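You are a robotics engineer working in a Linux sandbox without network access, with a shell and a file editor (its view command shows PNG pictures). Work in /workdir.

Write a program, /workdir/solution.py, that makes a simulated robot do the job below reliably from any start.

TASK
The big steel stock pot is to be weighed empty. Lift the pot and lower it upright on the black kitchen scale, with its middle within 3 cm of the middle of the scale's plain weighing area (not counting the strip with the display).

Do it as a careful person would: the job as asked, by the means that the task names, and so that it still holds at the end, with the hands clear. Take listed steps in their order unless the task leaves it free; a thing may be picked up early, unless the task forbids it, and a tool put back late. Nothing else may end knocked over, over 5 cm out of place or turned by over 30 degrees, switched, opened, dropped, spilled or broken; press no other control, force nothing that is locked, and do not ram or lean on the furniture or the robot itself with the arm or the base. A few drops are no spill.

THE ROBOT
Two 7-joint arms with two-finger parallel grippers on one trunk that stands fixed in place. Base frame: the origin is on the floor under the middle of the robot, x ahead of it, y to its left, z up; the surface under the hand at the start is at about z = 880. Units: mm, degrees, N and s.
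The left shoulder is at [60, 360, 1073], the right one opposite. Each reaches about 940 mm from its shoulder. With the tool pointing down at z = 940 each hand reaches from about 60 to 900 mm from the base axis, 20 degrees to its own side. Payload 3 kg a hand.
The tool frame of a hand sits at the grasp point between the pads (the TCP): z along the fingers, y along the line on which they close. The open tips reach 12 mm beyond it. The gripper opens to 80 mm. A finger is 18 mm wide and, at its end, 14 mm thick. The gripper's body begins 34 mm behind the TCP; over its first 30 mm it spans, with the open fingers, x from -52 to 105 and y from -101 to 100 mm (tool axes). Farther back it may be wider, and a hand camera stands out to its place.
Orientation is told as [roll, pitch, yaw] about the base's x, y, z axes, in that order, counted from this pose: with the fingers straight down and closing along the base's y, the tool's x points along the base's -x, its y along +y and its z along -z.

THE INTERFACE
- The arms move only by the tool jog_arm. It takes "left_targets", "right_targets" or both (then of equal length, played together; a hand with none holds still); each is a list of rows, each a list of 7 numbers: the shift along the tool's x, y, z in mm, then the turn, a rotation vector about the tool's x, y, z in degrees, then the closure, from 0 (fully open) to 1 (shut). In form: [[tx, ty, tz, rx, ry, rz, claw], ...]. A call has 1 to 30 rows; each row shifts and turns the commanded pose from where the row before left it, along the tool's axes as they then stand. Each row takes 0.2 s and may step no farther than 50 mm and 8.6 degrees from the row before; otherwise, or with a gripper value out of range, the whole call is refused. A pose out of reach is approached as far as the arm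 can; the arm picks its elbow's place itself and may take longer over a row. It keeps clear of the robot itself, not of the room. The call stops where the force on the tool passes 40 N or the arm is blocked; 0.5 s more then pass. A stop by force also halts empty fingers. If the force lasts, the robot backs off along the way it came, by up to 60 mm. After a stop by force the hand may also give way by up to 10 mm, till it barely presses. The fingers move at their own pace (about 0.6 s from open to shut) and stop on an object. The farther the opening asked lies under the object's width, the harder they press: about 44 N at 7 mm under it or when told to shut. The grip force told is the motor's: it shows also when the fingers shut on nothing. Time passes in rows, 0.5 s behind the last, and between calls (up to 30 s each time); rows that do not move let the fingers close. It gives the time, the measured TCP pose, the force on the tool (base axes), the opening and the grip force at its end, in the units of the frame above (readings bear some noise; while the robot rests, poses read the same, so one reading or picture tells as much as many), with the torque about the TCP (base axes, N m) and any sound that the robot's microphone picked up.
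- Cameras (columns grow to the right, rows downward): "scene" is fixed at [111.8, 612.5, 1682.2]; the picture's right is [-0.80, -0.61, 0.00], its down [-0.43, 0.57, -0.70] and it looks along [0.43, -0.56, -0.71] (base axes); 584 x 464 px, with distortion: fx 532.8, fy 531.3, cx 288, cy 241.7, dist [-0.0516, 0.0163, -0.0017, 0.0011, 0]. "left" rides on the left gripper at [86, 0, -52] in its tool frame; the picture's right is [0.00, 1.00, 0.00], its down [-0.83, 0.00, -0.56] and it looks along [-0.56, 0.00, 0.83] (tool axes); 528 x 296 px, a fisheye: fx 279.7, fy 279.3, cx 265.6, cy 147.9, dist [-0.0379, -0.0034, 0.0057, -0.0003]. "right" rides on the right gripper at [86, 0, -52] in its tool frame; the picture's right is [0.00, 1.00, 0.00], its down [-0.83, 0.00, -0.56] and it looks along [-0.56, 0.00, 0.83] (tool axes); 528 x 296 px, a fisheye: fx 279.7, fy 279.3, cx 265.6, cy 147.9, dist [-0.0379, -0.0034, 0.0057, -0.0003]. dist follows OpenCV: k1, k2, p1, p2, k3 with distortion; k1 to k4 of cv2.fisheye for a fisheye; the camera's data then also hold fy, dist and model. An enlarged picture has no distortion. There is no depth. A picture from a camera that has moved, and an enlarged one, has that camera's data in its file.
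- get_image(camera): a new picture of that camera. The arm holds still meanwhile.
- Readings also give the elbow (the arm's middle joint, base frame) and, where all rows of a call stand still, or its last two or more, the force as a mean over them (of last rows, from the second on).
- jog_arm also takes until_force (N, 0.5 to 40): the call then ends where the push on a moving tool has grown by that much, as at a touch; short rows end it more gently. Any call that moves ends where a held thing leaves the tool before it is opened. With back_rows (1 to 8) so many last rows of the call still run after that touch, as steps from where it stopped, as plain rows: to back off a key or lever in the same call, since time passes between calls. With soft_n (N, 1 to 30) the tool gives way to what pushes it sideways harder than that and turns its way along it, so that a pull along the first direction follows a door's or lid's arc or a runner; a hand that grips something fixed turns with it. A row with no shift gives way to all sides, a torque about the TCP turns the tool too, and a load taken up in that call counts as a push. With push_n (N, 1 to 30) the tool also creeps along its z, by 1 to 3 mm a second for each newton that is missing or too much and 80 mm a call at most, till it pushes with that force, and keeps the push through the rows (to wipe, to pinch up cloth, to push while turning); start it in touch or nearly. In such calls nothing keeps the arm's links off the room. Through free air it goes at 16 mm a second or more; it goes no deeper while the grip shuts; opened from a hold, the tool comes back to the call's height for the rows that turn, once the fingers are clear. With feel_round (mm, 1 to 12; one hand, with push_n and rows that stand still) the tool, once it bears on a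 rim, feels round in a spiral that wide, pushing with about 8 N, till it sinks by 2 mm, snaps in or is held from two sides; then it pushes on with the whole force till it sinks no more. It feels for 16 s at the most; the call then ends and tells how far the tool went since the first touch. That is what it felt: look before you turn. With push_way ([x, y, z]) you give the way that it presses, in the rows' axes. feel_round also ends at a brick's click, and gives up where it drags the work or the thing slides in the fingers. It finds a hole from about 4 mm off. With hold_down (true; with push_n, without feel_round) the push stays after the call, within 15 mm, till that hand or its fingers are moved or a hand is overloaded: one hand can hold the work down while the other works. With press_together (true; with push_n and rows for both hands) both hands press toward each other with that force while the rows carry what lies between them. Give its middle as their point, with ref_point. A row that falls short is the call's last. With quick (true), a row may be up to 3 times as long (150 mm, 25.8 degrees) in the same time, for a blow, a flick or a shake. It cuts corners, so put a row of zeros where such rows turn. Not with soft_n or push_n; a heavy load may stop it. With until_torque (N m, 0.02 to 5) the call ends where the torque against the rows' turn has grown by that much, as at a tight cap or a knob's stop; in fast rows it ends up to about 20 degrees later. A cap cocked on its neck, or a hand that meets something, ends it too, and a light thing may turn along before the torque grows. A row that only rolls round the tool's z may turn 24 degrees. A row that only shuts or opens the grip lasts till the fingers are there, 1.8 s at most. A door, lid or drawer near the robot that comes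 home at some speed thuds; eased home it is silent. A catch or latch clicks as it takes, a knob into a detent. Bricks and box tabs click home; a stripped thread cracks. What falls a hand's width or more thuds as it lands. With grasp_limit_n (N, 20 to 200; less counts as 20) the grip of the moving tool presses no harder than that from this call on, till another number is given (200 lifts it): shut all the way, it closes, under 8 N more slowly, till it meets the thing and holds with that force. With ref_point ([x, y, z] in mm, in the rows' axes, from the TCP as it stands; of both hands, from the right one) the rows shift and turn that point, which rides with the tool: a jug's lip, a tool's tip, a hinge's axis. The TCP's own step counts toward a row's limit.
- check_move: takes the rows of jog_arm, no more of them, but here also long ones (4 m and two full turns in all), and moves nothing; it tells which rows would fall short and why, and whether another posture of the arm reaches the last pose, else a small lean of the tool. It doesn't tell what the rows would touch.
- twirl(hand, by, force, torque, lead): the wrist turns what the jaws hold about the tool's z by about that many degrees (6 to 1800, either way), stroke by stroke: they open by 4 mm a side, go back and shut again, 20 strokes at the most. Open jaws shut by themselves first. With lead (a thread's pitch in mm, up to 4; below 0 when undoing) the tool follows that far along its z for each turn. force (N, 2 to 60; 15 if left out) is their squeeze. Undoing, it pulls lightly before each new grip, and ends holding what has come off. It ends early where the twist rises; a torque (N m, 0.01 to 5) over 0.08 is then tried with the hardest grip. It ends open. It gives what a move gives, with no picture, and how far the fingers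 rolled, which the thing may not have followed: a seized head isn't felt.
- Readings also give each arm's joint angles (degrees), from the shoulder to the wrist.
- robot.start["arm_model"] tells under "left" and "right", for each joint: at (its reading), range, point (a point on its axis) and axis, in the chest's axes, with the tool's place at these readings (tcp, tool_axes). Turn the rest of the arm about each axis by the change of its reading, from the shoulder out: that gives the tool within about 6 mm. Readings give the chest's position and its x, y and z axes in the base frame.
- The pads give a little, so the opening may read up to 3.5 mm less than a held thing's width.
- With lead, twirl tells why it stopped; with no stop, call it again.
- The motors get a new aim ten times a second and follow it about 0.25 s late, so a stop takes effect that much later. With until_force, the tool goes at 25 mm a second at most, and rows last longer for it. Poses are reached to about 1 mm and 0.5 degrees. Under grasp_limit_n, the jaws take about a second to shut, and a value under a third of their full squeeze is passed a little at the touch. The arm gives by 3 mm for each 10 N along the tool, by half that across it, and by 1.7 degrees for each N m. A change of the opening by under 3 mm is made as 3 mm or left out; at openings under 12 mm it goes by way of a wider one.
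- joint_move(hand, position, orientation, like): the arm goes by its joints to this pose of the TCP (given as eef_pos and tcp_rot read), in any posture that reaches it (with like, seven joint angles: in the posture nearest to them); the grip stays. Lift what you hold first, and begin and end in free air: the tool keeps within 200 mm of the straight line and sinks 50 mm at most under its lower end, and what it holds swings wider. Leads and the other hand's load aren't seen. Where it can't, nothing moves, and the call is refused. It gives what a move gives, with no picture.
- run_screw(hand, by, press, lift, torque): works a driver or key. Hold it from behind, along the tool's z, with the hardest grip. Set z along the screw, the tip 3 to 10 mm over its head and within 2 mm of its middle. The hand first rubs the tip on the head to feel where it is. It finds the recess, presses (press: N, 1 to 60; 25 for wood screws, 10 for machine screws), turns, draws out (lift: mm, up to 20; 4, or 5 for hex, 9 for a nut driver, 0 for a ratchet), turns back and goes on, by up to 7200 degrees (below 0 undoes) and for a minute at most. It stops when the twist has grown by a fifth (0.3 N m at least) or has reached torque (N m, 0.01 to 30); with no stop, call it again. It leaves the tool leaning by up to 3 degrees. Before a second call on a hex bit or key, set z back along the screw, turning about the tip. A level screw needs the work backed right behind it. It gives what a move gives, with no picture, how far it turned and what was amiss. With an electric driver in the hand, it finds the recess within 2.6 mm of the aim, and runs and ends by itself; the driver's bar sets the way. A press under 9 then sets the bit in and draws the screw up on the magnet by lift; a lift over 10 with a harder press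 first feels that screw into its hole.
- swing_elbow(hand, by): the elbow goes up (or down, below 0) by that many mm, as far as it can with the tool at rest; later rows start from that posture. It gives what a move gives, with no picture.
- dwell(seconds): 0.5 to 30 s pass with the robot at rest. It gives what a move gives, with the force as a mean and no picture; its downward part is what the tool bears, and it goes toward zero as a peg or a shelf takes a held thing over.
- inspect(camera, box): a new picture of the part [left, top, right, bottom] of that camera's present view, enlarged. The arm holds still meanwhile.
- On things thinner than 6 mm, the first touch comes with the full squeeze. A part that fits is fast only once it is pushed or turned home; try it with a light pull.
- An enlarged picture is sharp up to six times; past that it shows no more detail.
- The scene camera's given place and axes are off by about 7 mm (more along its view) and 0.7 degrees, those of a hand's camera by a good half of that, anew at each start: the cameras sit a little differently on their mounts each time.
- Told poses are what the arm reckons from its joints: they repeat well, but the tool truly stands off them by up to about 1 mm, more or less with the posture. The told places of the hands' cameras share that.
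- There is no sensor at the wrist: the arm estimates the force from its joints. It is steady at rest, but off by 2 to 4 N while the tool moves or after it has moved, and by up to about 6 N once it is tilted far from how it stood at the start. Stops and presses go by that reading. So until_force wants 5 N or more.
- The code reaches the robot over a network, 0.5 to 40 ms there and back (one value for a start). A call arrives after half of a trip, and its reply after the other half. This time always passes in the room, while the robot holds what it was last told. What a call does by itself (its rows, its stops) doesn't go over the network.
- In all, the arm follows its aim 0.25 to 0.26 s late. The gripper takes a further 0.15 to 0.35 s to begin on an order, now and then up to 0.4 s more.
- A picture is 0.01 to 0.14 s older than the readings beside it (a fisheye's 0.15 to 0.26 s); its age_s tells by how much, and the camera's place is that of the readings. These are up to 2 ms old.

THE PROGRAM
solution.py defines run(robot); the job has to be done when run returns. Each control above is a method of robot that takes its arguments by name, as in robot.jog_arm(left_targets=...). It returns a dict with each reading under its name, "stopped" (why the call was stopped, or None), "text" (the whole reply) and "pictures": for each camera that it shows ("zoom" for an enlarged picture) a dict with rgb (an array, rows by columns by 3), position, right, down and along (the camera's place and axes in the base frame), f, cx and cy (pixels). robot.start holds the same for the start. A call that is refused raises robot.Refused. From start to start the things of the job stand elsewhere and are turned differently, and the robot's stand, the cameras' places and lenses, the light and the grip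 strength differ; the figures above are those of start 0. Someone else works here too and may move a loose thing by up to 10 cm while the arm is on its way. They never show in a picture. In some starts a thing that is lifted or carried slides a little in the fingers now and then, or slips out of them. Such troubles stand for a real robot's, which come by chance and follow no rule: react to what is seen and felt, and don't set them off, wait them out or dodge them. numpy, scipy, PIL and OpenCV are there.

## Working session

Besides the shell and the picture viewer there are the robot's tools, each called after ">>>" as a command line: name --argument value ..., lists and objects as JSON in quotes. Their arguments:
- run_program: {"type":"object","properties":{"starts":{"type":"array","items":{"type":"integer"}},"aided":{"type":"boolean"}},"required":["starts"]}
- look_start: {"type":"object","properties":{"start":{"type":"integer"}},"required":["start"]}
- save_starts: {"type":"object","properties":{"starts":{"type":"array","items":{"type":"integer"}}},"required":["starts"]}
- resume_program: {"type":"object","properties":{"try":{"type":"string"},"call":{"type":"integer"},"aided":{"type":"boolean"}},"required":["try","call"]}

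Start 0 reads:
time_s: 0.0
left_eef_pos: [527.0, 291.4, 1157.4]
left_tcp_rot: [0.0, 0.0, 0.0]
left_contact_force: [0.0, 0.0, 0.0]
left_wrist_torque: [0.0, 0.0, 0.0]
left_width: 80.0
left_finger_force: 0.0
left_joint angles: [2.3, -16.0, 5.4, 123.1, 1.5, 72.8, 7.0]
left_elbow: [52.0, 353.1, 1398.8]
right_eef_pos: [495.6, -164.0, 1193.0]
right_tcp_rot: [0.0, 0.0, -0.1]
right_contact_force: [0.0, 0.0, 0.0]
right_wrist_torque: [0.0, 0.0, 0.0]
right_width: 80.0
right_finger_force: 0.1
right_joint angles: [14.5, -15.4, 8.5, 117.3, 2.3, 78.0, 22.3]
right_elbow: [51.9, -348.9, 1399.0]
chest position: [-0.2, -0.0, 1073.1]
chest axes: [[1.0, -0.0002, 0.0], [0.0002, 1.0, 0.0], [0.0, 0.0, 1.0]]
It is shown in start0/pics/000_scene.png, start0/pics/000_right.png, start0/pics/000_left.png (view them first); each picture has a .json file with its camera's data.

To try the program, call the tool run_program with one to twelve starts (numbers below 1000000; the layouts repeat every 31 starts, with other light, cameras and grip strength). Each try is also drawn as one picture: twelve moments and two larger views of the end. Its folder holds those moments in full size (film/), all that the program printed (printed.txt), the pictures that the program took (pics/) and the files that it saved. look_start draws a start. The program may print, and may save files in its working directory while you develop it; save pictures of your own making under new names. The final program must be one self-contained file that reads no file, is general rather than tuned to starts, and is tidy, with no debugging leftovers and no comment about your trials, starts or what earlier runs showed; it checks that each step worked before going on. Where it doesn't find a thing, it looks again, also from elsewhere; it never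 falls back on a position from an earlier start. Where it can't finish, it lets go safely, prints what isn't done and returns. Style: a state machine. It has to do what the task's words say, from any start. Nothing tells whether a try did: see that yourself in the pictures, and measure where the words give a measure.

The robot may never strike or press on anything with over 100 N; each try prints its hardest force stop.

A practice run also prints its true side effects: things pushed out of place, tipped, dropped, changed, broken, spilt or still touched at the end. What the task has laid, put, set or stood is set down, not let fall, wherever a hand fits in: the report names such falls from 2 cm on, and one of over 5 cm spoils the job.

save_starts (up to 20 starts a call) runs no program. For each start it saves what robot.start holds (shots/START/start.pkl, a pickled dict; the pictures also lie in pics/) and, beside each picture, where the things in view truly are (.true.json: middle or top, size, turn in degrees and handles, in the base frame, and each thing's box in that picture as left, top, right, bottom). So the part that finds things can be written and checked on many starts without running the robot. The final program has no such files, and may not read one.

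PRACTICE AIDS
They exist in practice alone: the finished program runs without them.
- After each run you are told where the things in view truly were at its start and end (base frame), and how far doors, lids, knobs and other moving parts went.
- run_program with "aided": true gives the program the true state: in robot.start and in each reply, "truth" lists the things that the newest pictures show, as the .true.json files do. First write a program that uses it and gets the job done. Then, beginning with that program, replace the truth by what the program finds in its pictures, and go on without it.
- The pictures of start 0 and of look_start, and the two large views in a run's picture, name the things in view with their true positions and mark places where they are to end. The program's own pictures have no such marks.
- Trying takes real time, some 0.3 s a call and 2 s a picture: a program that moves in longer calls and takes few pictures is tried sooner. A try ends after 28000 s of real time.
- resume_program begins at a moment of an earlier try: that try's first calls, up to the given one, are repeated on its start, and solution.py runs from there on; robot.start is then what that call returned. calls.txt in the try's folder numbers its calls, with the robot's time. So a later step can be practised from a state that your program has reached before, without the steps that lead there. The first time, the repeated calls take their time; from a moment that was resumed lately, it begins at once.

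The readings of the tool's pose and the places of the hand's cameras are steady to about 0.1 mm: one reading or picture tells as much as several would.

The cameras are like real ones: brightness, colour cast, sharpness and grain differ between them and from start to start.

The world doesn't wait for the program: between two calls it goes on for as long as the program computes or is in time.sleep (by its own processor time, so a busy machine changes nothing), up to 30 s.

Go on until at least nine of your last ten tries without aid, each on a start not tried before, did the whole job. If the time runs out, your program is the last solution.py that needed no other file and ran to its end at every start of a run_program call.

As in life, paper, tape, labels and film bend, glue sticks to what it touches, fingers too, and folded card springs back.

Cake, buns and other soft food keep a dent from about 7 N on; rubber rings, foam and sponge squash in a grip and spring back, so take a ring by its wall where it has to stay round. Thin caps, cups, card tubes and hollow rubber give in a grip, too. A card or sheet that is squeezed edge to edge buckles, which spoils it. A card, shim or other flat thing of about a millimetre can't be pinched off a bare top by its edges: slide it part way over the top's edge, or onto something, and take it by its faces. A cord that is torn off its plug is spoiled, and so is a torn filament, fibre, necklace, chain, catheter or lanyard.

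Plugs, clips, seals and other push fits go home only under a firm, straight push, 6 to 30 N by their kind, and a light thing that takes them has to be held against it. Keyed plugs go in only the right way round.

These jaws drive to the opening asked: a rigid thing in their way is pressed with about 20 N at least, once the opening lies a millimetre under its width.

```bash
cd /workdir; ls -laR . | head -50; cat start0/pics/*.json
```

```text
.:
total 16
drwxr-xr-x  4 agent agent 4096 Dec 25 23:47 .
drwxr-xr-x 22 root  root  4096 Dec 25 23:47 ..
drwxr-xr-x  2 agent agent 4096 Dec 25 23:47 pics
drwxr-xr-x  3 agent agent 4096 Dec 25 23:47 start0

./pics:
total 8
drwxr-xr-x 2 agent agent 4096 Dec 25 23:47 .
drwxr-xr-x 4 agent agent 4096 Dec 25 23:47 ..

./start0:
total 12
drwxr-xr-x 3 agent agent 4096 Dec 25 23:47 .
drwxr-xr-x 4 agent agent 4096 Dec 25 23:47 ..
drwxr-xr-x 2 agent agent 4096 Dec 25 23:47 pics

./start0/pics:
total 884
drwxr-xr-x 2 agent agent   4096 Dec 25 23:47 .
drwxr-xr-x 3 agent agent   4096 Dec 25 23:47 ..
-rw-r--r-- 1 agent agent    271 Jan  1  1970 000_left.json
-rw-r--r-- 1 agent agent 254943 Jan  1  1970 000_left.png
-rw-r--r-- 1 agent agent    268 Jan  1  1970 000_right.json
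-rw-r--r-- 1 agent agent 217122 Jan  1  1970 000_right.png
-rw-r--r-- 1 agent agent    275 Jan  1  1970 000_scene.json
-rw-r--r-- 1 agent agent 402352 Jan  1  1970 000_scene.png
{"position": [441.2, 291.2, 1210.0], "right": [-0.0009, 1.0, 0.0011], "down": [0.8273, 0.0001, 0.5617], "along": [0.5617, 0.0014, -0.8273], "f": 279.7, "cx": 265.6, "cy": 147.9, "fy": 279.3, "dist": [-0.0379, -0.0034, 0.0057, -0.0003], "model": "fisheye", "age_s": 0.182}{"position": [408.3, -164.0, 1245.3], "right": [0.0, 1.0, 0.001], "down": [0.8274, -0.0006, 0.5615], "along": [0.5615, 0.0008, -0.8274], "f": 279.7, "cx": 265.6, "cy": 147.9, "fy": 279.3, "dist": [-0.0379, -0.0034, 0.0057, -0.0003], "model": "fisheye", "age_s": 0.247}{"position": [111.8, 612.5, 1682.2], "right": [-0.7954, -0.606, 0.0], "down": [-0.4315, 0.5664, -0.7021], "along": [0.4255, -0.5585, -0.7121], "f": 532.8, "cx": 288.0, "cy": 241.7, "fy": 531.3, "dist": [-0.0516, 0.0163, -0.0017, 0.0011, 0], "model": "radial", "age_s": 0.086}
```

View /workdir/start0/pics/000_scene.png

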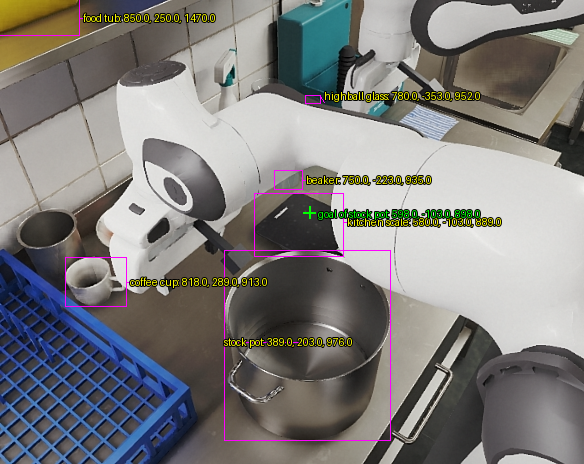

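View /workdir/start0/pics/000_right.png

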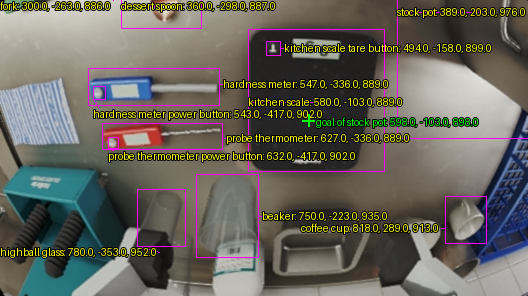

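View /workdir/start0/pics/000_left.png

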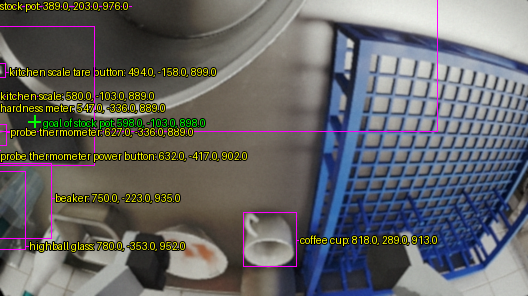

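>>> save_starts --starts '[0,1,2,3,4,5,6,7,8,9,10,11,12,13,14,15,16,17,18,19]'

```text
shots/0: start.pkl, pics/000_scene.true.json, pics/000_right.true.json, pics/000_left.true.json
shots/1: start.pkl, pics/000_scene.true.json, pics/000_right.true.json, pics/000_left.true.json
shots/2: start.pkl, pics/000_scene.true.json, pics/000_right.true.json, pics/000_left.true.json
shots/3: start.pkl, pics/000_scene.true.json, pics/000_right.true.json, pics/000_left.true.json
shots/4: start.pkl, pics/000_scene.true.json, pics/000_right.true.json, pics/000_left.true.json
shots/5: start.pkl, pics/000_scene.true.json, pics/000_right.true.json, pics/000_left.true.json
shots/6: start.pkl, pics/000_scene.true.json, pics/000_right.true.json, pics/000_left.true.json
shots/7: start.pkl, pics/000_scene.true.json, pics/000_right.true.json, pics/000_left.true.json
shots/8: start.pkl, pics/000_scene.true.json, pics/000_right.true.json, pics/000_left.true.json
shots/9: start.pkl, pics/000_scene.true.json, pics/000_right.true.json, pics/000_left.true.json
shots/10: start.pkl, pics/000_scene.true.json, pics/000_right.true.json, pics/000_left.true.json
shots/11: start.pkl, pics/000_scene.true.json, pics/000_right.true.json, pics/000_left.true.json
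shots/12: start.pkl, pics/000_scene.true.json, pics/000_right.true.json, pics/000_left.true.json
shots/13: start.pkl, pics/000_scene.true.json, pics/000_right.true.json, pics/000_left.true.json
shots/14: start.pkl, pics/000_scene.true.json, pics/000_right.true.json, pics/000_left.true.json
shots/15: start.pkl, pics/000_scene.true.json, pics/000_right.true.json, pics/000_left.true.json
shots/16: start.pkl, pics/000_scene.true.json, pics/000_right.true.json, pics/000_left.true.json
shots/17: start.pkl, pics/000_scene.true.json, pics/000_right.true.json, pics/000_left.true.json
shots/18: start.pkl, pics/000_scene.true.json, pics/000_right.true.json, pics/000_left.true.json
shots/19: start.pkl, pics/000_scene.true.json, pics/000_right.true.json, pics/000_left.true.json
```

```bash
cd /workdir; ls -R shots | head -40; ls pics | head; nproc; free -g; python3 -c "import cv2,scipy,numpy,sys;print(cv2.__version__,scipy.__version__,numpy.__version__,sys.version)"; pip list 2>/dev/null
```

```text
shots:
0
1
10
11
12
13
14
15
16
17
18
19
2
3
4
5
6
7
8
9

shots/0:
pics
start.pkl

shots/0/pics:
000_left.json
000_left.png
000_left.true.json
000_right.json
000_right.png
000_right.true.json
000_scene.json
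000_scene.png
000_scene.true.json

shots/1:
pics
start.pkl
2
               total        used        free      shared  buff/cache   available
Mem:               3           0           3           0           0           3
Swap:              0           0           0
4.12.0 1.16.1 2.3.5 3.13.15 (main, Aug  5 2026, 12:25:43) [GCC 15.3.0]
```

```bash
cd /workdir; cat shots/0/pics/000_scene.true.json; echo; cat shots/0/pics/000_right.true.json; echo; python3 -c "
import pickle
d=pickle.load(open('shots/0/start.pkl','rb'))
for k,v in d.items():
    if k=='pictures':
        for c,p in v.items(): print(c,{a:(b if a!='rgb' else b.shape) for a,b in p.items()})
    else: print(k,repr(v))
"
```

```text
{"time_s": 0.0, "things": [{"name": "stock pot", "centre": [389.0, 203.0, 976.0], "size": [308.0, 243.0, 191.0], "yaw": -90.0, "tilt": 0, "foot_top_z": [880.0, 1071.0], "handles": [[389.0, 53.0, 1041.0], [389.0, 353.0, 1041.0]], "box": [224, 250, 390, 440]}, {"name": "kitchen scale pan", "top": [598.0, -103.0, 898.0], "size": [146.0, 140.0], "yaw": -90.0}, {"name": "kitchen scale tare button", "centre": [494.0, -158.0, 899.0], "handles": [[494.0, -158.0, 901.0]], "moves": "slides", "axis": [0.0, 0.0, -1.0], "now": -0.0, "shut_open": [0.0, 2.0]}, {"name": "kitchen scale", "centre": [580.0, -103.0, 889.0], "size": [170.0, 220.0, 18.0], "yaw": -90.0, "tilt": 0, "foot_top_z": [880.0, 898.0], "box": [254, 193, 343, 256]}, {"name": "dessert spoon", "centre": [360.0, -298.0, 887.0], "size": [185.0, 39.0, 14.0], "yaw": 0.0, "tilt": 0, "foot_top_z": [880.0, 894.0]}, {"name": "fork", "centre": [300.0, -263.0, 886.0], "size": [195.0, 26.0, 14.0], "yaw": 0.0, "tilt": 1, "foot_top_z": [878.0, 895.0]}, {"name": "hardness meter", "centre": [547.0, -336.0, 889.0], "size": [205.0, 34.0, 18.0], "yaw":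 -93.0, "tilt": 0, "foot_top_z": [880.0, 898.0]}, {"name": "beaker", "centre": [750.0, -223.0, 935.0], "size": [90.0, 90.0, 110.0], "yaw": -90.0, "tilt": 0, "foot_top_z": [880.0, 990.0], "box": [274, 170, 302, 189]}, {"name": "hardness meter power button", "centre": [543.0, -417.0, 902.0], "handles": [[543.0, -417.0, 906.0]], "moves": "slides", "axis": [0.0, 0.0, -1.0], "now": -0.0, "shut_open": [0.0, 4.0]}, {"name": "coffee cup", "centre": [818.0, 289.0, 913.0], "size": [112.0, 84.0, 66.0], "yaw": -148.0, "tilt": 0, "foot_top_z": [880.0, 946.0], "box": [65, 257, 126, 306]}, {"name": "probe thermometer", "centre": [627.0, -336.0, 889.0], "size": [205.0, 34.0, 18.0], "yaw": -86.0, "tilt": 0, "foot_top_z": [880.0, 898.0]}, {"name": "probe thermometer power button", "centre": [632.0, -417.0, 902.0], "handles": [[632.0, -417.0, 906.0]], "moves": "slides", "axis": [0.0, 0.0, -1.0], "now": -0.0, "shut_open": [0.0, 4.0]}, {"name": "highball glass", "centre": [780.0, -353.0, 952.0], "size": [64.0, 64.0, 145.0], "yaw": -90.0, "tilt": 0, "foot_top_z": [880.0, 1025.0], "box": [305, 95, 320, 103]}, {"name": "food tub", "centre": [850.0, 250.0, 1470.0], "size": [156.0, 142.0, 100.0], "yaw": -90.0, "tilt": 0, "foot_top_z": [1420.0, 1520.0], "box": [-18, -2, 79, 35]}]}
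{"time_s": 0.0, "things": [{"name": "stock pot", "centre": [389.0, 203.0, 976.0], "size": [308.0, 243.0, 191.0], "yaw": -90.0, "tilt": 0, "foot_top_z": [880.0, 1071.0], "handles": [[389.0, 53.0, 1041.0], [389.0, 353.0, 1041.0]], "box": [397, -113, 569, 138]}, {"name": "kitchen scale pan", "top": [598.0, -103.0, 898.0], "size": [146.0, 140.0], "yaw": -90.0}, {"name": "kitchen scale tare button", "centre": [494.0, -158.0, 899.0], "handles": [[494.0, -158.0, 901.0]], "moves": "slides", "axis": [0.0, 0.0, -1.0], "now": -0.0, "shut_open": [0.0, 2.0], "box": [266, 41, 280, 55]}, {"name": "kitchen scale", "centre": [580.0, -103.0, 889.0], "size": [170.0, 220.0, 18.0], "yaw": -90.0, "tilt": 0, "foot_top_z": [880.0, 898.0], "box": [248, 29, 384, 171]}, {"name": "dessert spoon", "centre": [360.0, -298.0, 887.0], "size": [185.0, 39.0, 14.0], "yaw": 0.0, "tilt": 0, "foot_top_z": [880.0, 894.0], "box": [121, -112, 201, 28]}, {"name": "fork", "centre": [300.0, -263.0, 886.0], "size": [195.0, 26.0, 14.0], "yaw": 0.0, "tilt": 1, "foot_top_z": [878.0, 895.0], "box": [142, -150, 223, -16]}, {"name": "hardness meter", "centre": [547.0, -336.0, 889.0], "size": [205.0, 34.0, 18.0], "yaw": -93.0, "tilt": 0, "foot_top_z": [880.0, 898.0], "box": [88, 68, 219, 105]}, {"name": "beaker", "centre": [750.0, -223.0, 935.0], "size": [90.0, 90.0, 110.0], "yaw": -90.0, "tilt": 0, "foot_top_z": [880.0, 990.0], "box": [196, 174, 258, 257]}, {"name": "hardness meter power button", "centre": [543.0, -417.0, 902.0], "handles": [[543.0, -417.0, 906.0]], "moves": "slides", "axis": [0.0, 0.0, -1.0], "now": -0.0, "shut_open": [0.0, 4.0], "box": [93, 86, 105, 99]}, {"name": "coffee cup", "centre": [818.0, 289.0, 913.0], "size": [112.0, 84.0, 66.0], "yaw": -148.0, "tilt": 0, "foot_top_z": [880.0, 946.0], "box": [445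, 196, 486, 243]}, {"name": "probe thermometer", "centre": [627.0, -336.0, 889.0], "size": [205.0, 34.0, 18.0], "yaw": -86.0, "tilt": 0, "foot_top_z": [880.0, 898.0], "box": [102, 123, 222, 149]}, {"name": "probe thermometer power button", "centre": [632.0, -417.0, 902.0], "handles": [[632.0, -417.0, 906.0]], "moves": "slides", "axis": [0.0, 0.0, -1.0], "now": -0.0, "shut_open": [0.0, 4.0], "box": [108, 137, 118, 148]}, {"name": "highball glass", "centre": [780.0, -353.0, 952.0], "size": [64.0, 64.0, 145.0], "yaw": -90.0, "tilt": 0, "foot_top_z": [880.0, 1025.0], "box": [137, 189, 185, 246]}, {"name": "food tub", "centre": [850.0, 250.0, 1470.0], "size": [156.0, 142.0, 100.0], "yaw": -90.0, "tilt": 0, "foot_top_z": [1420.0, 1520.0]}]}
stopped None
text 'time_s: 0.0\nleft_eef_pos: [527.0, 291.4, 1157.4]\nleft_tcp_rot: [0.0, 0.0, 0.0]\nleft_contact_force: [0.0, 0.0, 0.0]\nleft_wrist_torque: [0.0, 0.0, 0.0]\nleft_width: 80.0\nleft_finger_force: 0.0\nleft_joint angles: [2.3, -16.0, 5.4, 123.1, 1.5, 72.8, 7.0]\nleft_elbow: [52.0, 353.1, 1398.8]\nright_eef_pos: [495.6, -164.0, 1193.0]\nright_tcp_rot: [0.0, 0.0, -0.1]\nright_contact_force: [0.0, 0.0, 0.0]\nright_wrist_torque: [0.0, 0.0, 0.0]\nright_width: 80.0\nright_finger_force: 0.1\nright_joint angles: [14.5, -15.4, 8.5, 117.3, 2.3, 78.0, 22.3]\nright_elbow: [51.9, -348.9, 1399.0]\nchest position: [-0.2, -0.0, 1073.1]\nchest axes: [[1.0, -0.0002, 0.0], [0.0002, 1.0, 0.0], [0.0, 0.0, 1.0]]'
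time_s 0.0
left_eef_pos [527.0, 291.4, 1157.4]
left_tcp_rot [0.0, 0.0, 0.0]
left_contact_force [0.0, 0.0, 0.0]
left_wrist_torque [0.0, 0.0, 0.0]
left_width 80.0
left_finger_force 0.0
left_joint angles [2.3, -16.0, 5.4, 123.1, 1.5, 72.8, 7.0]
left_elbow [52.0, 353.1, 1398.8]
right_eef_pos [495.6, -164.0, 1193.0]
right_tcp_rot [0.0, 0.0, -0.1]
right_contact_force [0.0, 0.0, 0.0]
right_wrist_torque [0.0, 0.0, 0.0]
right_width 80.0
right_finger_force 0.1
right_joint angles [14.5, -15.4, 8.5, 117.3, 2.3, 78.0, 22.3]
right_elbow [51.9, -348.9, 1399.0]
chest position [-0.2, -0.0, 1073.1]
chest axes [[1.0, -0.0002, 0.0], [0.0002, 1.0, 0.0], [0.0, 0.0, 1.0]]
scene {'position': array([ 111.8,  612.5, 1682.2]), 'right': array([-0.7954, -0.606 ,  0.    ]), 'down': array([-0.4315,  0.5664, -0.7021]), 'along': array([ 0.4255, -0.5585, -0.7121]), 'f': 532.8, 'cx': 288.0, 'cy': 241.7, 'fy': 531.3, 'dist': array([-0.0516,  0.0163, -0.0017,  0.0011,  0.    ]), 'model': 'radial', 'age_s': 0.086, 'rgb': (464, 584, 3)}
right {'position': array([ 408.3, -164. , 1245.3]), 'right': array([0.   , 1.   , 0.001]), 'down': array([ 8.274e-01, -6.000e-04,  5.615e-01]), 'along': array([ 5.615e-01,  8.000e-04, -8.274e-01]), 'f': 279.7, 'cx': 265.6, 'cy': 147.9, 'fy': 279.3, 'dist': array([-0.0379, -0.0034,  0.0057, -0.0003]), 'model': 'fisheye', 'age_s': 0.247, 'rgb': (296, 528, 3)}
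left {'position': array([ 441.2,  291.2, 1210. ]), 'right': array([-9.0e-04,  1.0e+00,  1.1e-03]), 'down': array([8.273e-01, 1.000e-04, 5.617e-01]), 'along': array([ 0.5617,  0.0014, -0.8273]), 'f': 279.7, 'cx': 265.6, 'cy': 147.9, 'fy': 279.3, 'dist': array([-0.0379, -0.0034,  0.0057, -0.0003]), 'model': 'fisheye', 'age_s': 0.182, 'rgb': (296, 528, 3)}
arm_model {'left': {'at': [2.3, -15.96, 5.43, 123.13, 1.54, 72.76, 7.03], 'range': [[-164.0, 164.0], [-99.0, 99.0], [-164.0, 164.0], [6.0, 174.0], [-164.0, 164.0], [-33.0, 179.0], [-209.0, 119.0]], 'point': [[60.0, 360.0, 0.0], [60.0, 360.0, 0.0], [-26.8, 363.5, 303.8], [51.7, 352.5, 326.4], [439.7, 302.2, 291.5], [439.7, 302.2, 291.5], [527.1, 291.4, 184.5]], 'axis': [[0.0, 0.0, -1.0], [0.0402, 0.9992, 0.0], [0.2748, -0.0111, -0.9614], [0.1309, 0.9911, 0.026], [-0.9479, 0.1174, 0.2961], [0.123, 0.9924, 0.0003], [-0.0004, -0.0003, 1.0]], 'slides': [False, False, False, False, False, False, False], 'tcp': [527.1, 291.4, 84.5], 'tool_axes': [[-1.0, 0.0005, -0.0004], [0.0005, 1.0, 0.0003], [0.0004, 0.0003, -1.0]]}, 'right': {'at': [14.53, -15.37, 8.54, 117.25, 2.33, 77.96, 22.35], 'range': [[-164.0, 164.0], [-99.0, 99.0], [-164.0, 164.0], [6.0, 174.0], [-164.0, 164.0], [-33.0, 179.0], [-209.0, 119.0]], 'point': [[60.0, -360.0, 0.0], [60.0, -360.0, 0.0], [-21.1, -381.0, 304.7], [52.0, -349.4, 326.3], [414.1, -197.4, 326.9], [414.1, -197.4, 326.9], [495.6, -164.0, 219.9]], 'axis': [[0.0, 0.0, 1.0], [-0.2509, 0.968, 0.0], [-0.2566, -0.0665, 0.9642], [-0.3867, 0.9213, -0.0394], [0.9049, 0.371, -0.2085], [-0.3792, 0.9253, 0.0004], [0.0, 0.0004, -1.0]], 'slides': [False, False, False, False, False, False, False], 'tcp': [495.6, -163.9, 119.9], 'tool_axes': [[-1.0, 0.0011, 0.0], [0.001, 1.0, 0.0004], [0.0, 0.0004, -1.0]]}}
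```

```bash
cd /workdir; mkdir -p dev; cat > dev/mont.py <<'E'
import sys,cv2,numpy as np
def mont(files,out,cols,scale=1.0):
    ims=[cv2.imread(f) for f in files]
    h=max(i.shape[0] for i in ims);w=max(i.shape[1] for i in ims)
    rows=(len(ims)+cols-1)//cols
    M=np.zeros((rows*h,cols*w,3),np.uint8)
    for k,(f,i) in enumerate(zip(files,ims)):
        cv2.putText(i,f[-40:],(3,12),0,0.4,(0,255,255),1)
        M[k//cols*h:k//cols*h+i.shape[0],k%cols*w:k%cols*w+i.shape[1]]=i
    if scale!=1: M=cv2.resize(M,None,fx=scale,fy=scale,interpolation=cv2.INTER_AREA)
    cv2.imwrite(out,M)
if __name__=='__main__':
    mont(sys.argv[4:],sys.argv[1],int(sys.argv[2]),float(sys.argv[3]))
E
python3 dev/mont.py dev/m1.png 3 1 $(for i in 0 1 2 3 4 5 6 7 8; do echo shots/$i/pics/000_scene.png; done)
python3 dev/mont.py dev/m2.png 3 1 $(for i in 9 10 11 12 13 14 15 16 17; do echo shots/$i/pics/000_scene.png; done)
```

```text
(no output)
```

View /workdir/dev/m1.png

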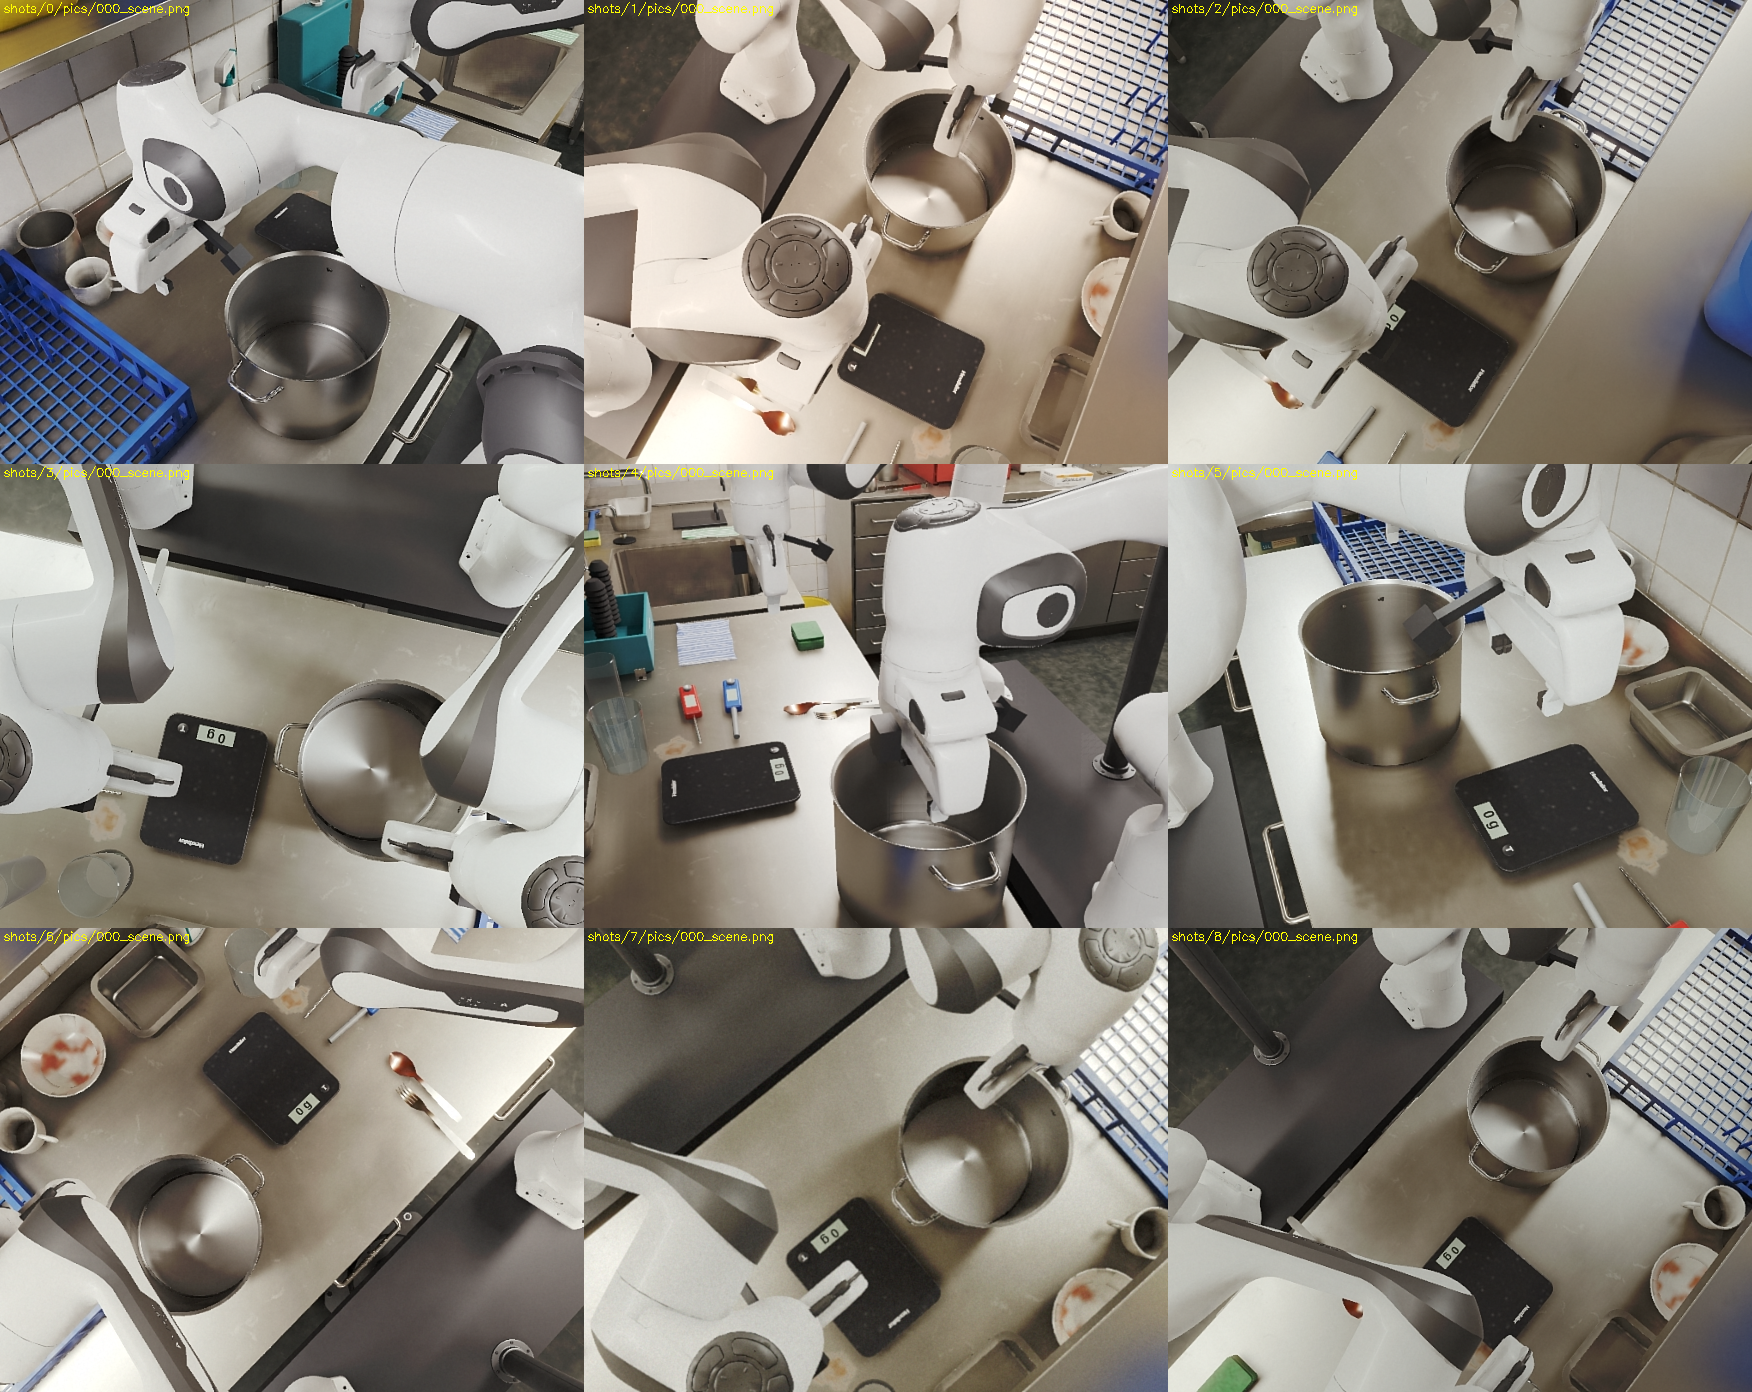

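View /workdir/dev/m2.png

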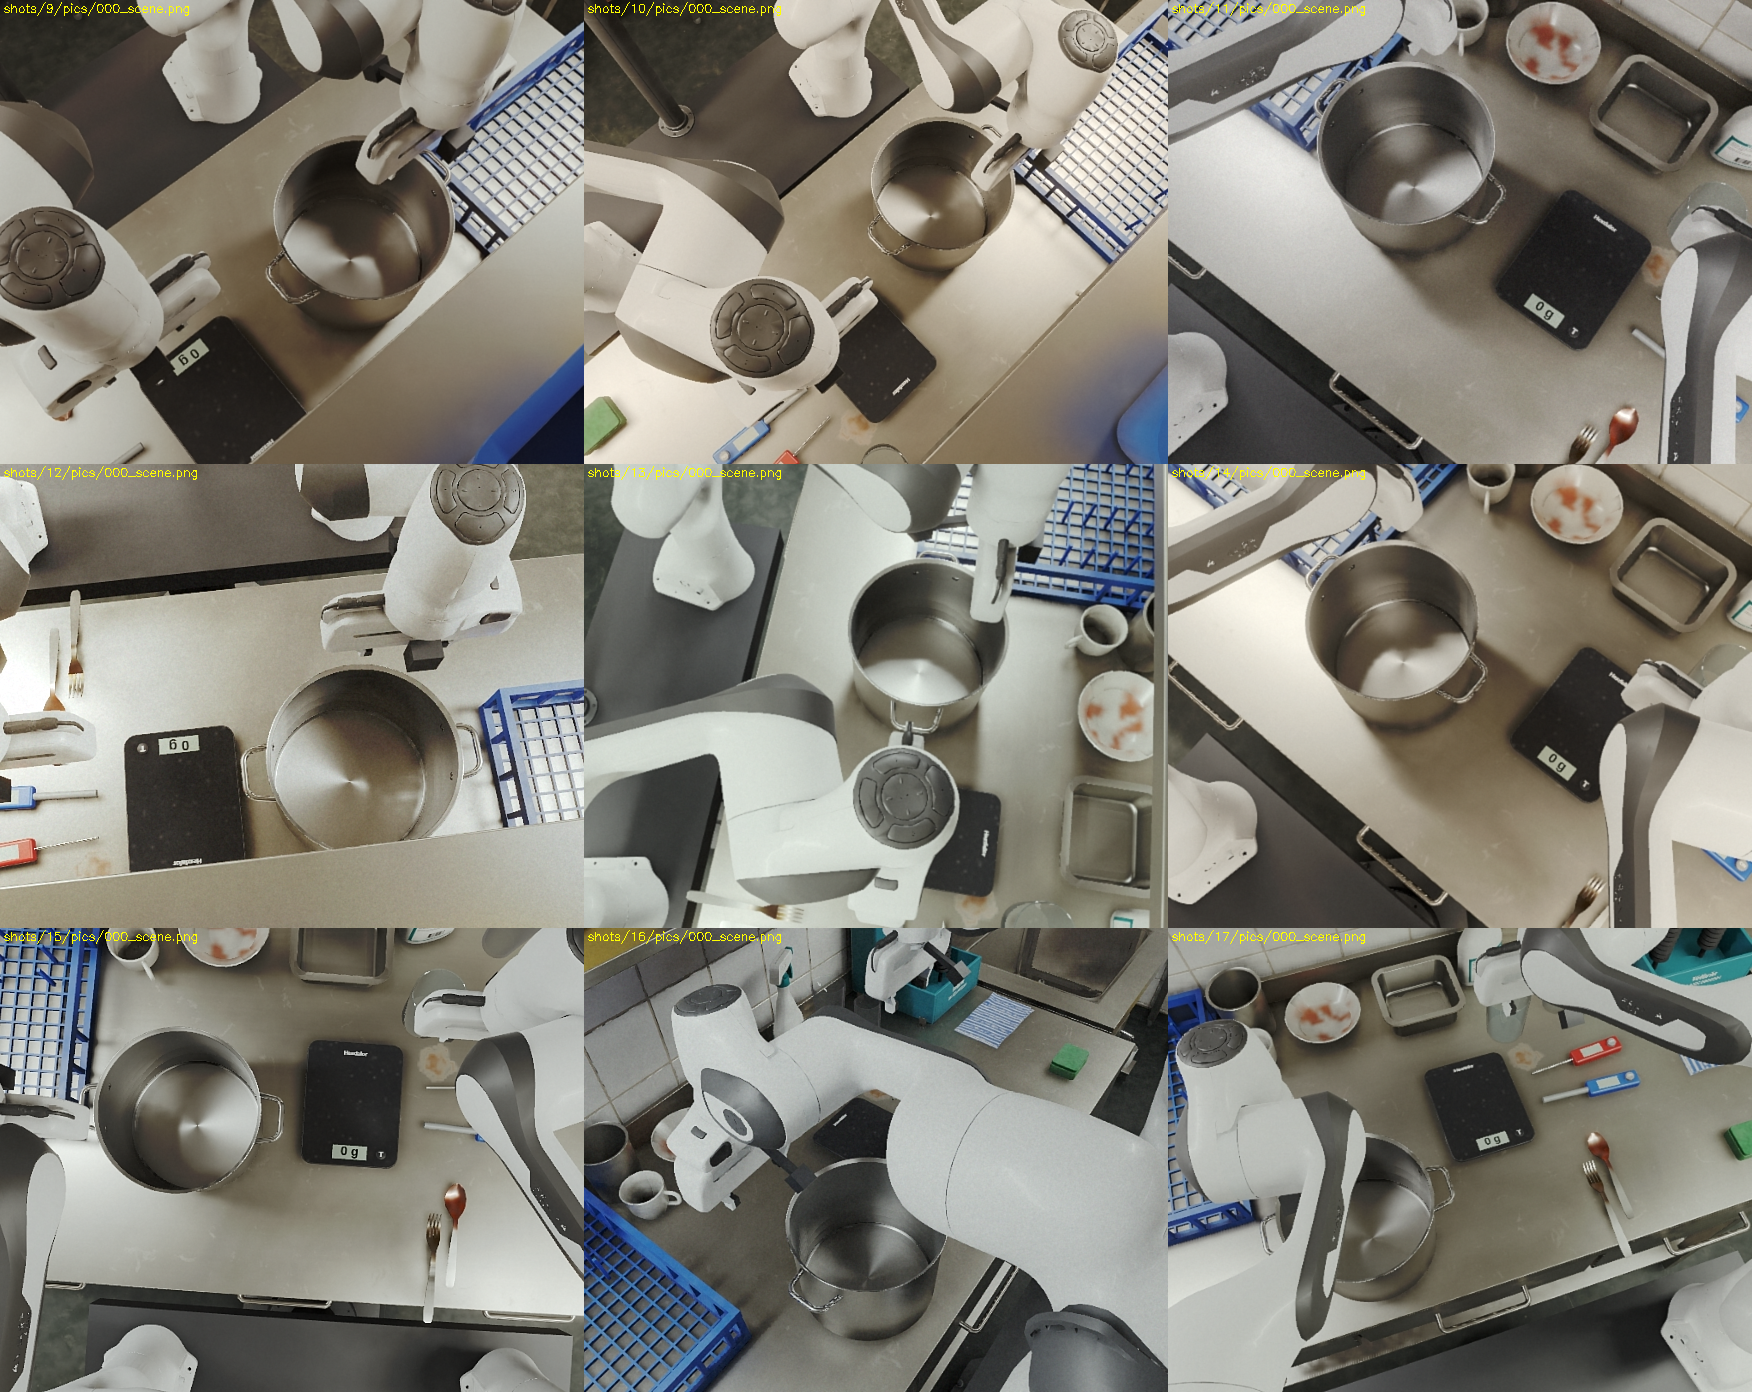

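```bash
cd /workdir; cat > dev/tab.py <<'E'
import pickle,json,glob,numpy as np
for i in range(31):
    try: d=pickle.load(open(f'shots/{i}/start.pkl','rb'))
    except: continue
    T={}
    for c in ('scene','left','right'):
        for t in json.load(open(f'shots/{i}/pics/000_{c}.true.json'))['things']: T[t['name']]=t
    p=T['stock pot'];s=T['kitchen scale'];n=T['kitchen scale pan']
    print(i,'pot',p['centre'],p['size'],p['yaw'],p['foot_top_z'],'| sc',s['centre'],s['size'],s['yaw'],'pan',n['top'],n['size'])
    print('    L',d['left_eef_pos'],d['left_tcp_rot'],'R',d['right_eef_pos'],d['right_tcp_rot'],'chest',d['chest position'],'cam',d['pictures']['scene']['position'],d['pictures']['scene']['f'],d['pictures']['left']['f'],d['pictures']['left']['rgb'].shape, d['pictures']['scene']['rgb'].shape)
    print('    ',{k:v['centre'] for k,v in T.items() if k in('beaker','highball glass','coffee cup','food tub')}, len(T))
print(T.keys())
E
python3 dev/tab.py
```

```text
0 pot [389.0, 203.0, 976.0] [308.0, 243.0, 191.0] -90.0 [880.0, 1071.0] | sc [580.0, -103.0, 889.0] [170.0, 220.0, 18.0] -90.0 pan [598.0, -103.0, 898.0] [146.0, 140.0]
    L [527.0, 291.4, 1157.4] [0.0, 0.0, 0.0] R [495.6, -164.0, 1193.0] [0.0, 0.0, -0.1] chest [-0.2, -0.0, 1073.1] cam [ 111.8  612.5 1682.2] 532.8 279.7 (296, 528, 3) (464, 584, 3)
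     {'beaker': [750.0, -223.0, 935.0], 'coffee cup': [818.0, 289.0, 913.0], 'highball glass': [780.0, -353.0, 952.0], 'food tub': [850.0, 250.0, 1470.0]} 14
1 pot [483.0, 205.0, 976.0] [308.0, 243.0, 191.0] -90.0 [880.0, 1071.0] | sc [580.0, -86.0, 889.0] [170.0, 220.0, 18.0] -90.0 pan [598.0, -86.0, 898.0] [146.0, 140.0]
    L [498.8, 252.4, 1150.0] [0.0, 0.0, 0.0] R [470.4, -117.9, 1230.3] [0.1, 0.0, 0.0] chest [-0.0, 0.1, 1073.0] cam [ 551.5 -171.8 1840.1] 539.2 279.7 (296, 528, 3) (464, 584, 3)
     {'coffee cup': [818.0, 307.0, 913.0], 'beaker': [750.0, -206.0, 935.0]} 11
2 pot [573.0, 183.0, 976.0] [308.0, 243.0, 191.0] -90.0 [880.0, 1071.0] | sc [580.0, -94.0, 889.0] [170.0, 220.0, 18.0] -90.0 pan [598.0, -94.0, 898.0] [146.0, 140.0]
    L [532.4, 260.6, 1146.1] [0.3, -0.1, -0.1] R [527.5, -139.5, 1152.9] [0.0, 0.0, 0.0] chest [-0.0, -0.1, 1073.0] cam [ 680.7 -158.3 1799.4] 536.1 279.7 (296, 528, 3) (464, 584, 3)
     {'beaker': [750.0, -214.0, 935.0], 'coffee cup': [818.0, 299.0, 913.0], 'highball glass': [780.0, -344.0, 952.0]} 16
3 pot [491.0, 161.0, 976.0] [308.0, 243.0, 191.0] -90.0 [880.0, 1071.0] | sc [580.0, -95.0, 889.0] [170.0, 220.0, 18.0] -90.0 pan [598.0, -95.0, 898.0] [146.0, 140.0]
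    L [566.8, 248.9, 1154.2] [0.0, 0.1, 0.0] R [557.2, -182.8, 1171.1] [-0.2, -0.1, 0.0] chest [-0.0, -0.0, 1072.9] cam [ 509.9   30.2 1871.6] 608.6 279.7 (296, 528, 3) (464, 584, 3)
     {'beaker': [750.0, -215.0, 935.0], 'highball glass': [780.0, -345.0, 952.0], 'coffee cup': [818.0, 297.0, 913.0]} 16
4 pot [395.0, 279.0, 976.0] [308.0, 243.0, 191.0] -90.0 [880.0, 1071.0] | sc [630.0, -6.0, 889.0] [170.0, 220.0, 18.0] -90.0 pan [648.0, -6.0, 898.0] [146.0, 140.0]
    L [436.8, 357.2, 1141.2] [0.1, 0.1, -0.1] R [520.4, -121.2, 1170.3] [0.0, 0.0, 0.0] chest [0.1, -0.0, 1072.9] cam [ 630.7  824.3 1555.5] 608.6 279.7 (296, 528, 3) (464, 584, 3)
     {'beaker': [800.0, -126.0, 935.0], 'highball glass': [830.0, -256.0, 952.0]} 12
5 pot [440.0, 240.0, 976.0] [308.0, 243.0, 191.0] -90.0 [880.0, 1071.0] | sc [580.0, -30.0, 889.0] [170.0, 220.0, 18.0] -90.0 pan [598.0, -30.0, 898.0] [146.0, 140.0]
    L [495.1, 391.0, 1151.7] [0.0, 0.0, 0.0] R [472.5, -111.0, 1229.2] [0.0, 0.0, -0.1] chest [0.0, 0.1, 1073.0] cam [ 245.7 -487.2 1570.1] 608.6 279.7 (296, 528, 3) (464, 584, 3)
     {'beaker': [750.0, -150.0, 935.0], 'coffee cup': [818.0, 362.0, 913.0]} 12
6 pot [466.0, 251.0, 976.0] [308.0, 243.0, 191.0] -90.0 [880.0, 1071.0] | sc [580.0, -49.0, 889.0] [170.0, 220.0, 18.0] -90.0 pan [598.0, -49.0, 898.0] [146.0, 140.0]
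    L [562.8, 368.5, 1190.7] [0.0, 0.0, 0.0] R [592.0, -160.4, 1182.0] [0.0, 0.0, 0.0] chest [-0.0, -0.2, 1072.9] cam [ 359.2  137.  1882.6] 538.5 279.7 (296, 528, 3) (464, 584, 3)
     {'beaker': [750.0, -169.0, 935.0], 'highball glass': [780.0, -299.0, 952.0], 'coffee cup': [818.0, 343.0, 913.0]} 16
7 pot [543.0, 200.0, 976.0] [308.0, 243.0, 191.0] -90.0 [880.0, 1071.0] | sc [580.0, -57.0, 889.0] [170.0, 220.0, 18.0] -90.0 pan [598.0, -57.0, 898.0] [146.0, 140.0]
    L [496.8, 285.9, 1143.0] [0.1, 0.0, -0.1] R [563.3, -146.3, 1164.7] [0.0, 0.0, 0.0] chest [-0.1, 0.1, 1073.1] cam [ 547.   -27.  1845.4] 567.1 279.7 (296, 528, 3) (464, 584, 3)
     {'beaker': [750.0, -177.0, 935.0], 'highball glass': [780.0, -307.0, 952.0], 'coffee cup': [818.0, 335.0, 913.0]} 16
8 pot [446.0, 194.0, 976.0] [308.0, 243.0, 191.0] -90.0 [880.0, 1071.0] | sc [580.0, -90.0, 889.0] [170.0, 220.0, 18.0] -90.0 pan [598.0, -90.0, 898.0] [146.0, 140.0]
    L [433.2, 281.5, 1219.5] [0.0, 0.0, 0.0] R [635.1, -224.3, 1217.6] [0.0, 0.0, -0.1] chest [0.0, -0.0, 1073.0] cam [ 523.6 -108.1 1870. ] 500.3 279.7 (296, 528, 3) (464, 584, 3)
     {'beaker': [750.0, -210.0, 935.0], 'highball glass': [780.0, -340.0, 952.0]} 16
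9 pot [532.0, 266.0, 976.0] [308.0, 243.0, 191.0] -90.0 [880.0, 1071.0] | sc [580.0, -30.0, 889.0] [170.0, 220.0, 18.0] -90.0 pan [598.0, -30.0, 898.0] [146.0, 140.0]
    L [529.1, 350.3, 1150.0] [0.1, 0.0, 0.2] R [523.2, -63.3, 1175.7] [0.0, 0.0, 0.0] chest [-0.0, -0.1, 1072.8] cam [ 724.3  -27.8 1818.8] 608.6 279.7 (296, 528, 3) (464, 584, 3)
     {'beaker': [750.0, -150.0, 935.0], 'coffee cup': [818.0, 363.0, 913.0], 'highball glass': [780.0, -280.0, 952.0]} 16
10 pot [469.0, 241.0, 976.0] [308.0, 243.0, 191.0] -90.0 [880.0, 1071.0] | sc [580.0, -37.0, 889.0] [170.0, 220.0, 18.0] -90.0 pan [598.0, -37.0, 898.0] [146.0, 140.0]
    L [527.9, 334.6, 1125.3] [0.1, 0.0, -0.1] R [547.3, -101.5, 1219.3] [0.0, 0.1, 0.0] chest [0.2, -0.2, 1072.9] cam [ 630.2  -68.8 1842.3] 497.6 279.7 (296, 528, 3) (464, 584, 3)
     {'beaker': [750.0, -157.0, 935.0], 'coffee cup': [818.0, 355.0, 913.0], 'highball glass': [780.0, -287.0, 952.0], 'food tub': [850.0, 110.0, 1470.0]} 16
11 pot [540.0, 207.0, 976.0] [308.0, 243.0, 191.0] -90.0 [880.0, 1071.0] | sc [580.0, -82.0, 889.0] [170.0, 220.0, 18.0] -90.0 pan [598.0, -82.0, 898.0] [146.0, 140.0]
    L [595.0, 274.4, 1215.0] [0.0, -0.1, 0.0] R [582.3, -236.7, 1174.0] [0.0, 0.0, 0.0] chest [0.2, 0.0, 1073.0] cam [ 301.2  -51.1 1819.5] 608.6 279.7 (296, 528, 3) (464, 584, 3)
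     {'beaker': [750.0, -202.0, 935.0], 'highball glass': [780.0, -332.0, 952.0], 'coffee cup': [818.0, 310.0, 913.0]} 16
12 pot [628.0, 245.0, 976.0] [308.0, 243.0, 191.0] -90.0 [880.0, 1071.0] | sc [630.0, -7.0, 889.0] [170.0, 220.0, 18.0] -90.0 pan [648.0, -7.0, 898.0] [146.0, 140.0]
    L [514.3, 299.7, 1148.0] [0.0, -0.1, 0.0] R [609.1, -141.6, 1168.9] [0.0, 0.0, 0.0] chest [-0.0, 0.1, 1072.8] cam [ 764.2  125.4 1797.6] 608.6 279.7 (296, 528, 3) (464, 584, 3)
     {'beaker': [800.0, -127.0, 935.0], 'highball glass': [830.0, -257.0, 952.0]} 16
13 pot [522.0, 136.0, 976.0] [308.0, 243.0, 191.0] -90.0 [880.0, 1071.0] | sc [580.0, -147.0, 889.0] [170.0, 220.0, 18.0] -90.0 pan [598.0, -147.0, 898.0] [146.0, 140.0]
    L [581.2, 176.7, 1192.0] [0.0, 0.0, 0.0] R [510.8, -174.6, 1169.3] [0.0, 0.0, 0.1] chest [0.1, -0.1, 1073.1] cam [ 500.5 -238.3 1831.4] 552.8 279.7 (296, 528, 3) (464, 584, 3)
     {'beaker': [750.0, -267.0, 935.0], 'coffee cup': [818.0, 245.0, 913.0], 'highball glass': [780.0, -397.0, 952.0]} 16
14 pot [473.0, 252.0, 976.0] [308.0, 243.0, 191.0] -90.0 [880.0, 1071.0] | sc [580.0, -51.0, 889.0] [170.0, 220.0, 18.0] -90.0 pan [598.0, -51.0, 898.0] [146.0, 140.0]
    L [535.5, 348.5, 1189.3] [0.0, 0.0, 0.0] R [533.6, -155.9, 1177.9] [0.0, 0.0, 0.0] chest [0.1, 0.1, 1073.0] cam [ 264.8  -37.7 1850.6] 608.6 279.7 (296, 528, 3) (464, 584, 3)
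     {'beaker': [750.0, -171.0, 935.0], 'highball glass': [780.0, -301.0, 952.0], 'coffee cup': [818.0, 342.0, 913.0]} 15
15 pot [524.0, 277.0, 976.0] [308.0, 243.0, 191.0] -90.0 [880.0, 1071.0] | sc [580.0, 6.0, 889.0] [170.0, 220.0, 18.0] -90.0 pan [598.0, 6.0, 898.0] [146.0, 140.0]
    L [473.8, 429.0, 1227.1] [-0.1, 0.1, 0.1] R [635.9, -130.2, 1154.5] [0.0, 0.0, 0.0] chest [-0.0, -0.1, 1073.1] cam [ 419.1  110.  1848.8] 546.9 279.7 (296, 528, 3) (464, 584, 3)
     {'beaker': [750.0, -114.0, 935.0], 'highball glass': [780.0, -244.0, 952.0]} 16
16 pot [393.0, 220.0, 976.0] [308.0, 243.0, 191.0] -90.0 [880.0, 1071.0] | sc [580.0, -53.0, 889.0] [170.0, 220.0, 18.0] -90.0 pan [598.0, -53.0, 898.0] [146.0, 140.0]
    L [524.7, 301.0, 1153.2] [0.0, 0.0, 0.0] R [557.1, -121.4, 1220.4] [0.0, 0.0, 0.0] chest [-0.0, -0.1, 1073.0] cam [ 121.9  574.3 1723.8] 524.5 279.7 (296, 528, 3) (464, 584, 3)
     {'beaker': [750.0, -173.0, 935.0], 'coffee cup': [818.0, 339.0, 913.0], 'highball glass': [780.0, -303.0, 952.0]} 16
17 pot [381.0, 213.0, 976.0] [308.0, 243.0, 191.0] -90.0 [880.0, 1071.0] | sc [580.0, -59.0, 889.0] [170.0, 220.0, 18.0] -90.0 pan [598.0, -59.0, 898.0] [146.0, 140.0]
    L [443.6, 277.5, 1142.3] [0.1, 0.0, 0.0] R [559.9, -140.3, 1200.6] [0.0, 0.0, 0.0] chest [0.0, 0.0, 1073.0] cam [  61.2  144.2 1842.5] 553.1 279.7 (296, 528, 3) (464, 584, 3)
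     {'beaker': [750.0, -179.0, 935.0], 'highball glass': [780.0, -309.0, 952.0]} 15
18 pot [492.0, 198.0, 976.0] [308.0, 243.0, 191.0] -90.0 [880.0, 1071.0] | sc [630.0, -99.0, 889.0] [170.0, 220.0, 18.0] -90.0 pan [648.0, -99.0, 898.0] [146.0, 140.0]
    L [458.0, 275.5, 1190.3] [-0.1, -0.1, 0.1] R [582.5, -181.3, 1218.4] [0.0, 0.0, 0.0] chest [0.1, -0.1, 1073.0] cam [ 609.   239.3 1879.6] 608.6 279.7 (296, 528, 3) (464, 584, 3)
     {'beaker': [800.0, -219.0, 935.0], 'highball glass': [830.0, -349.0, 952.0]} 13
19 pot [384.0, 216.0, 976.0] [308.0, 243.0, 191.0] -90.0 [880.0, 1071.0] | sc [580.0, -83.0, 889.0] [170.0, 220.0, 18.0] -90.0 pan [598.0, -83.0, 898.0] [146.0, 140.0]
    L [557.1, 340.9, 1227.5] [0.0, 0.0, 0.0] R [588.2, -107.6, 1130.4] [0.0, 0.0, 0.0] chest [0.1, 0.2, 1073.1] cam [ 320.7  703.2 1677.4] 608.6 279.7 (296, 528, 3) (464, 584, 3)
     {'beaker': [750.0, -203.0, 935.0], 'highball glass': [780.0, -333.0, 952.0], 'coffee cup': [818.0, 309.0, 913.0]} 16
dict_keys(['stock pot', 'kitchen scale pan', 'kitchen scale', 'kitchen scale tare button', 'beaker', 'hardness meter', 'highball glass', 'probe thermometer', 'dessert spoon', 'small shallow steel pan', 'spray bottle trigger', 'probe thermometer power button', 'hardness meter power button', 'spray bottle', 'fork', 'coffee cup'])
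```

```bash
cd /workdir; python3 dev/mont.py dev/m1.png 4 0.9 $(for i in 0 1 2 3 4 5 6 7 8 9; do echo shots/$i/pics/000_right.png shots/$i/pics/000_left.png; done)
```

```text
(no output)
```

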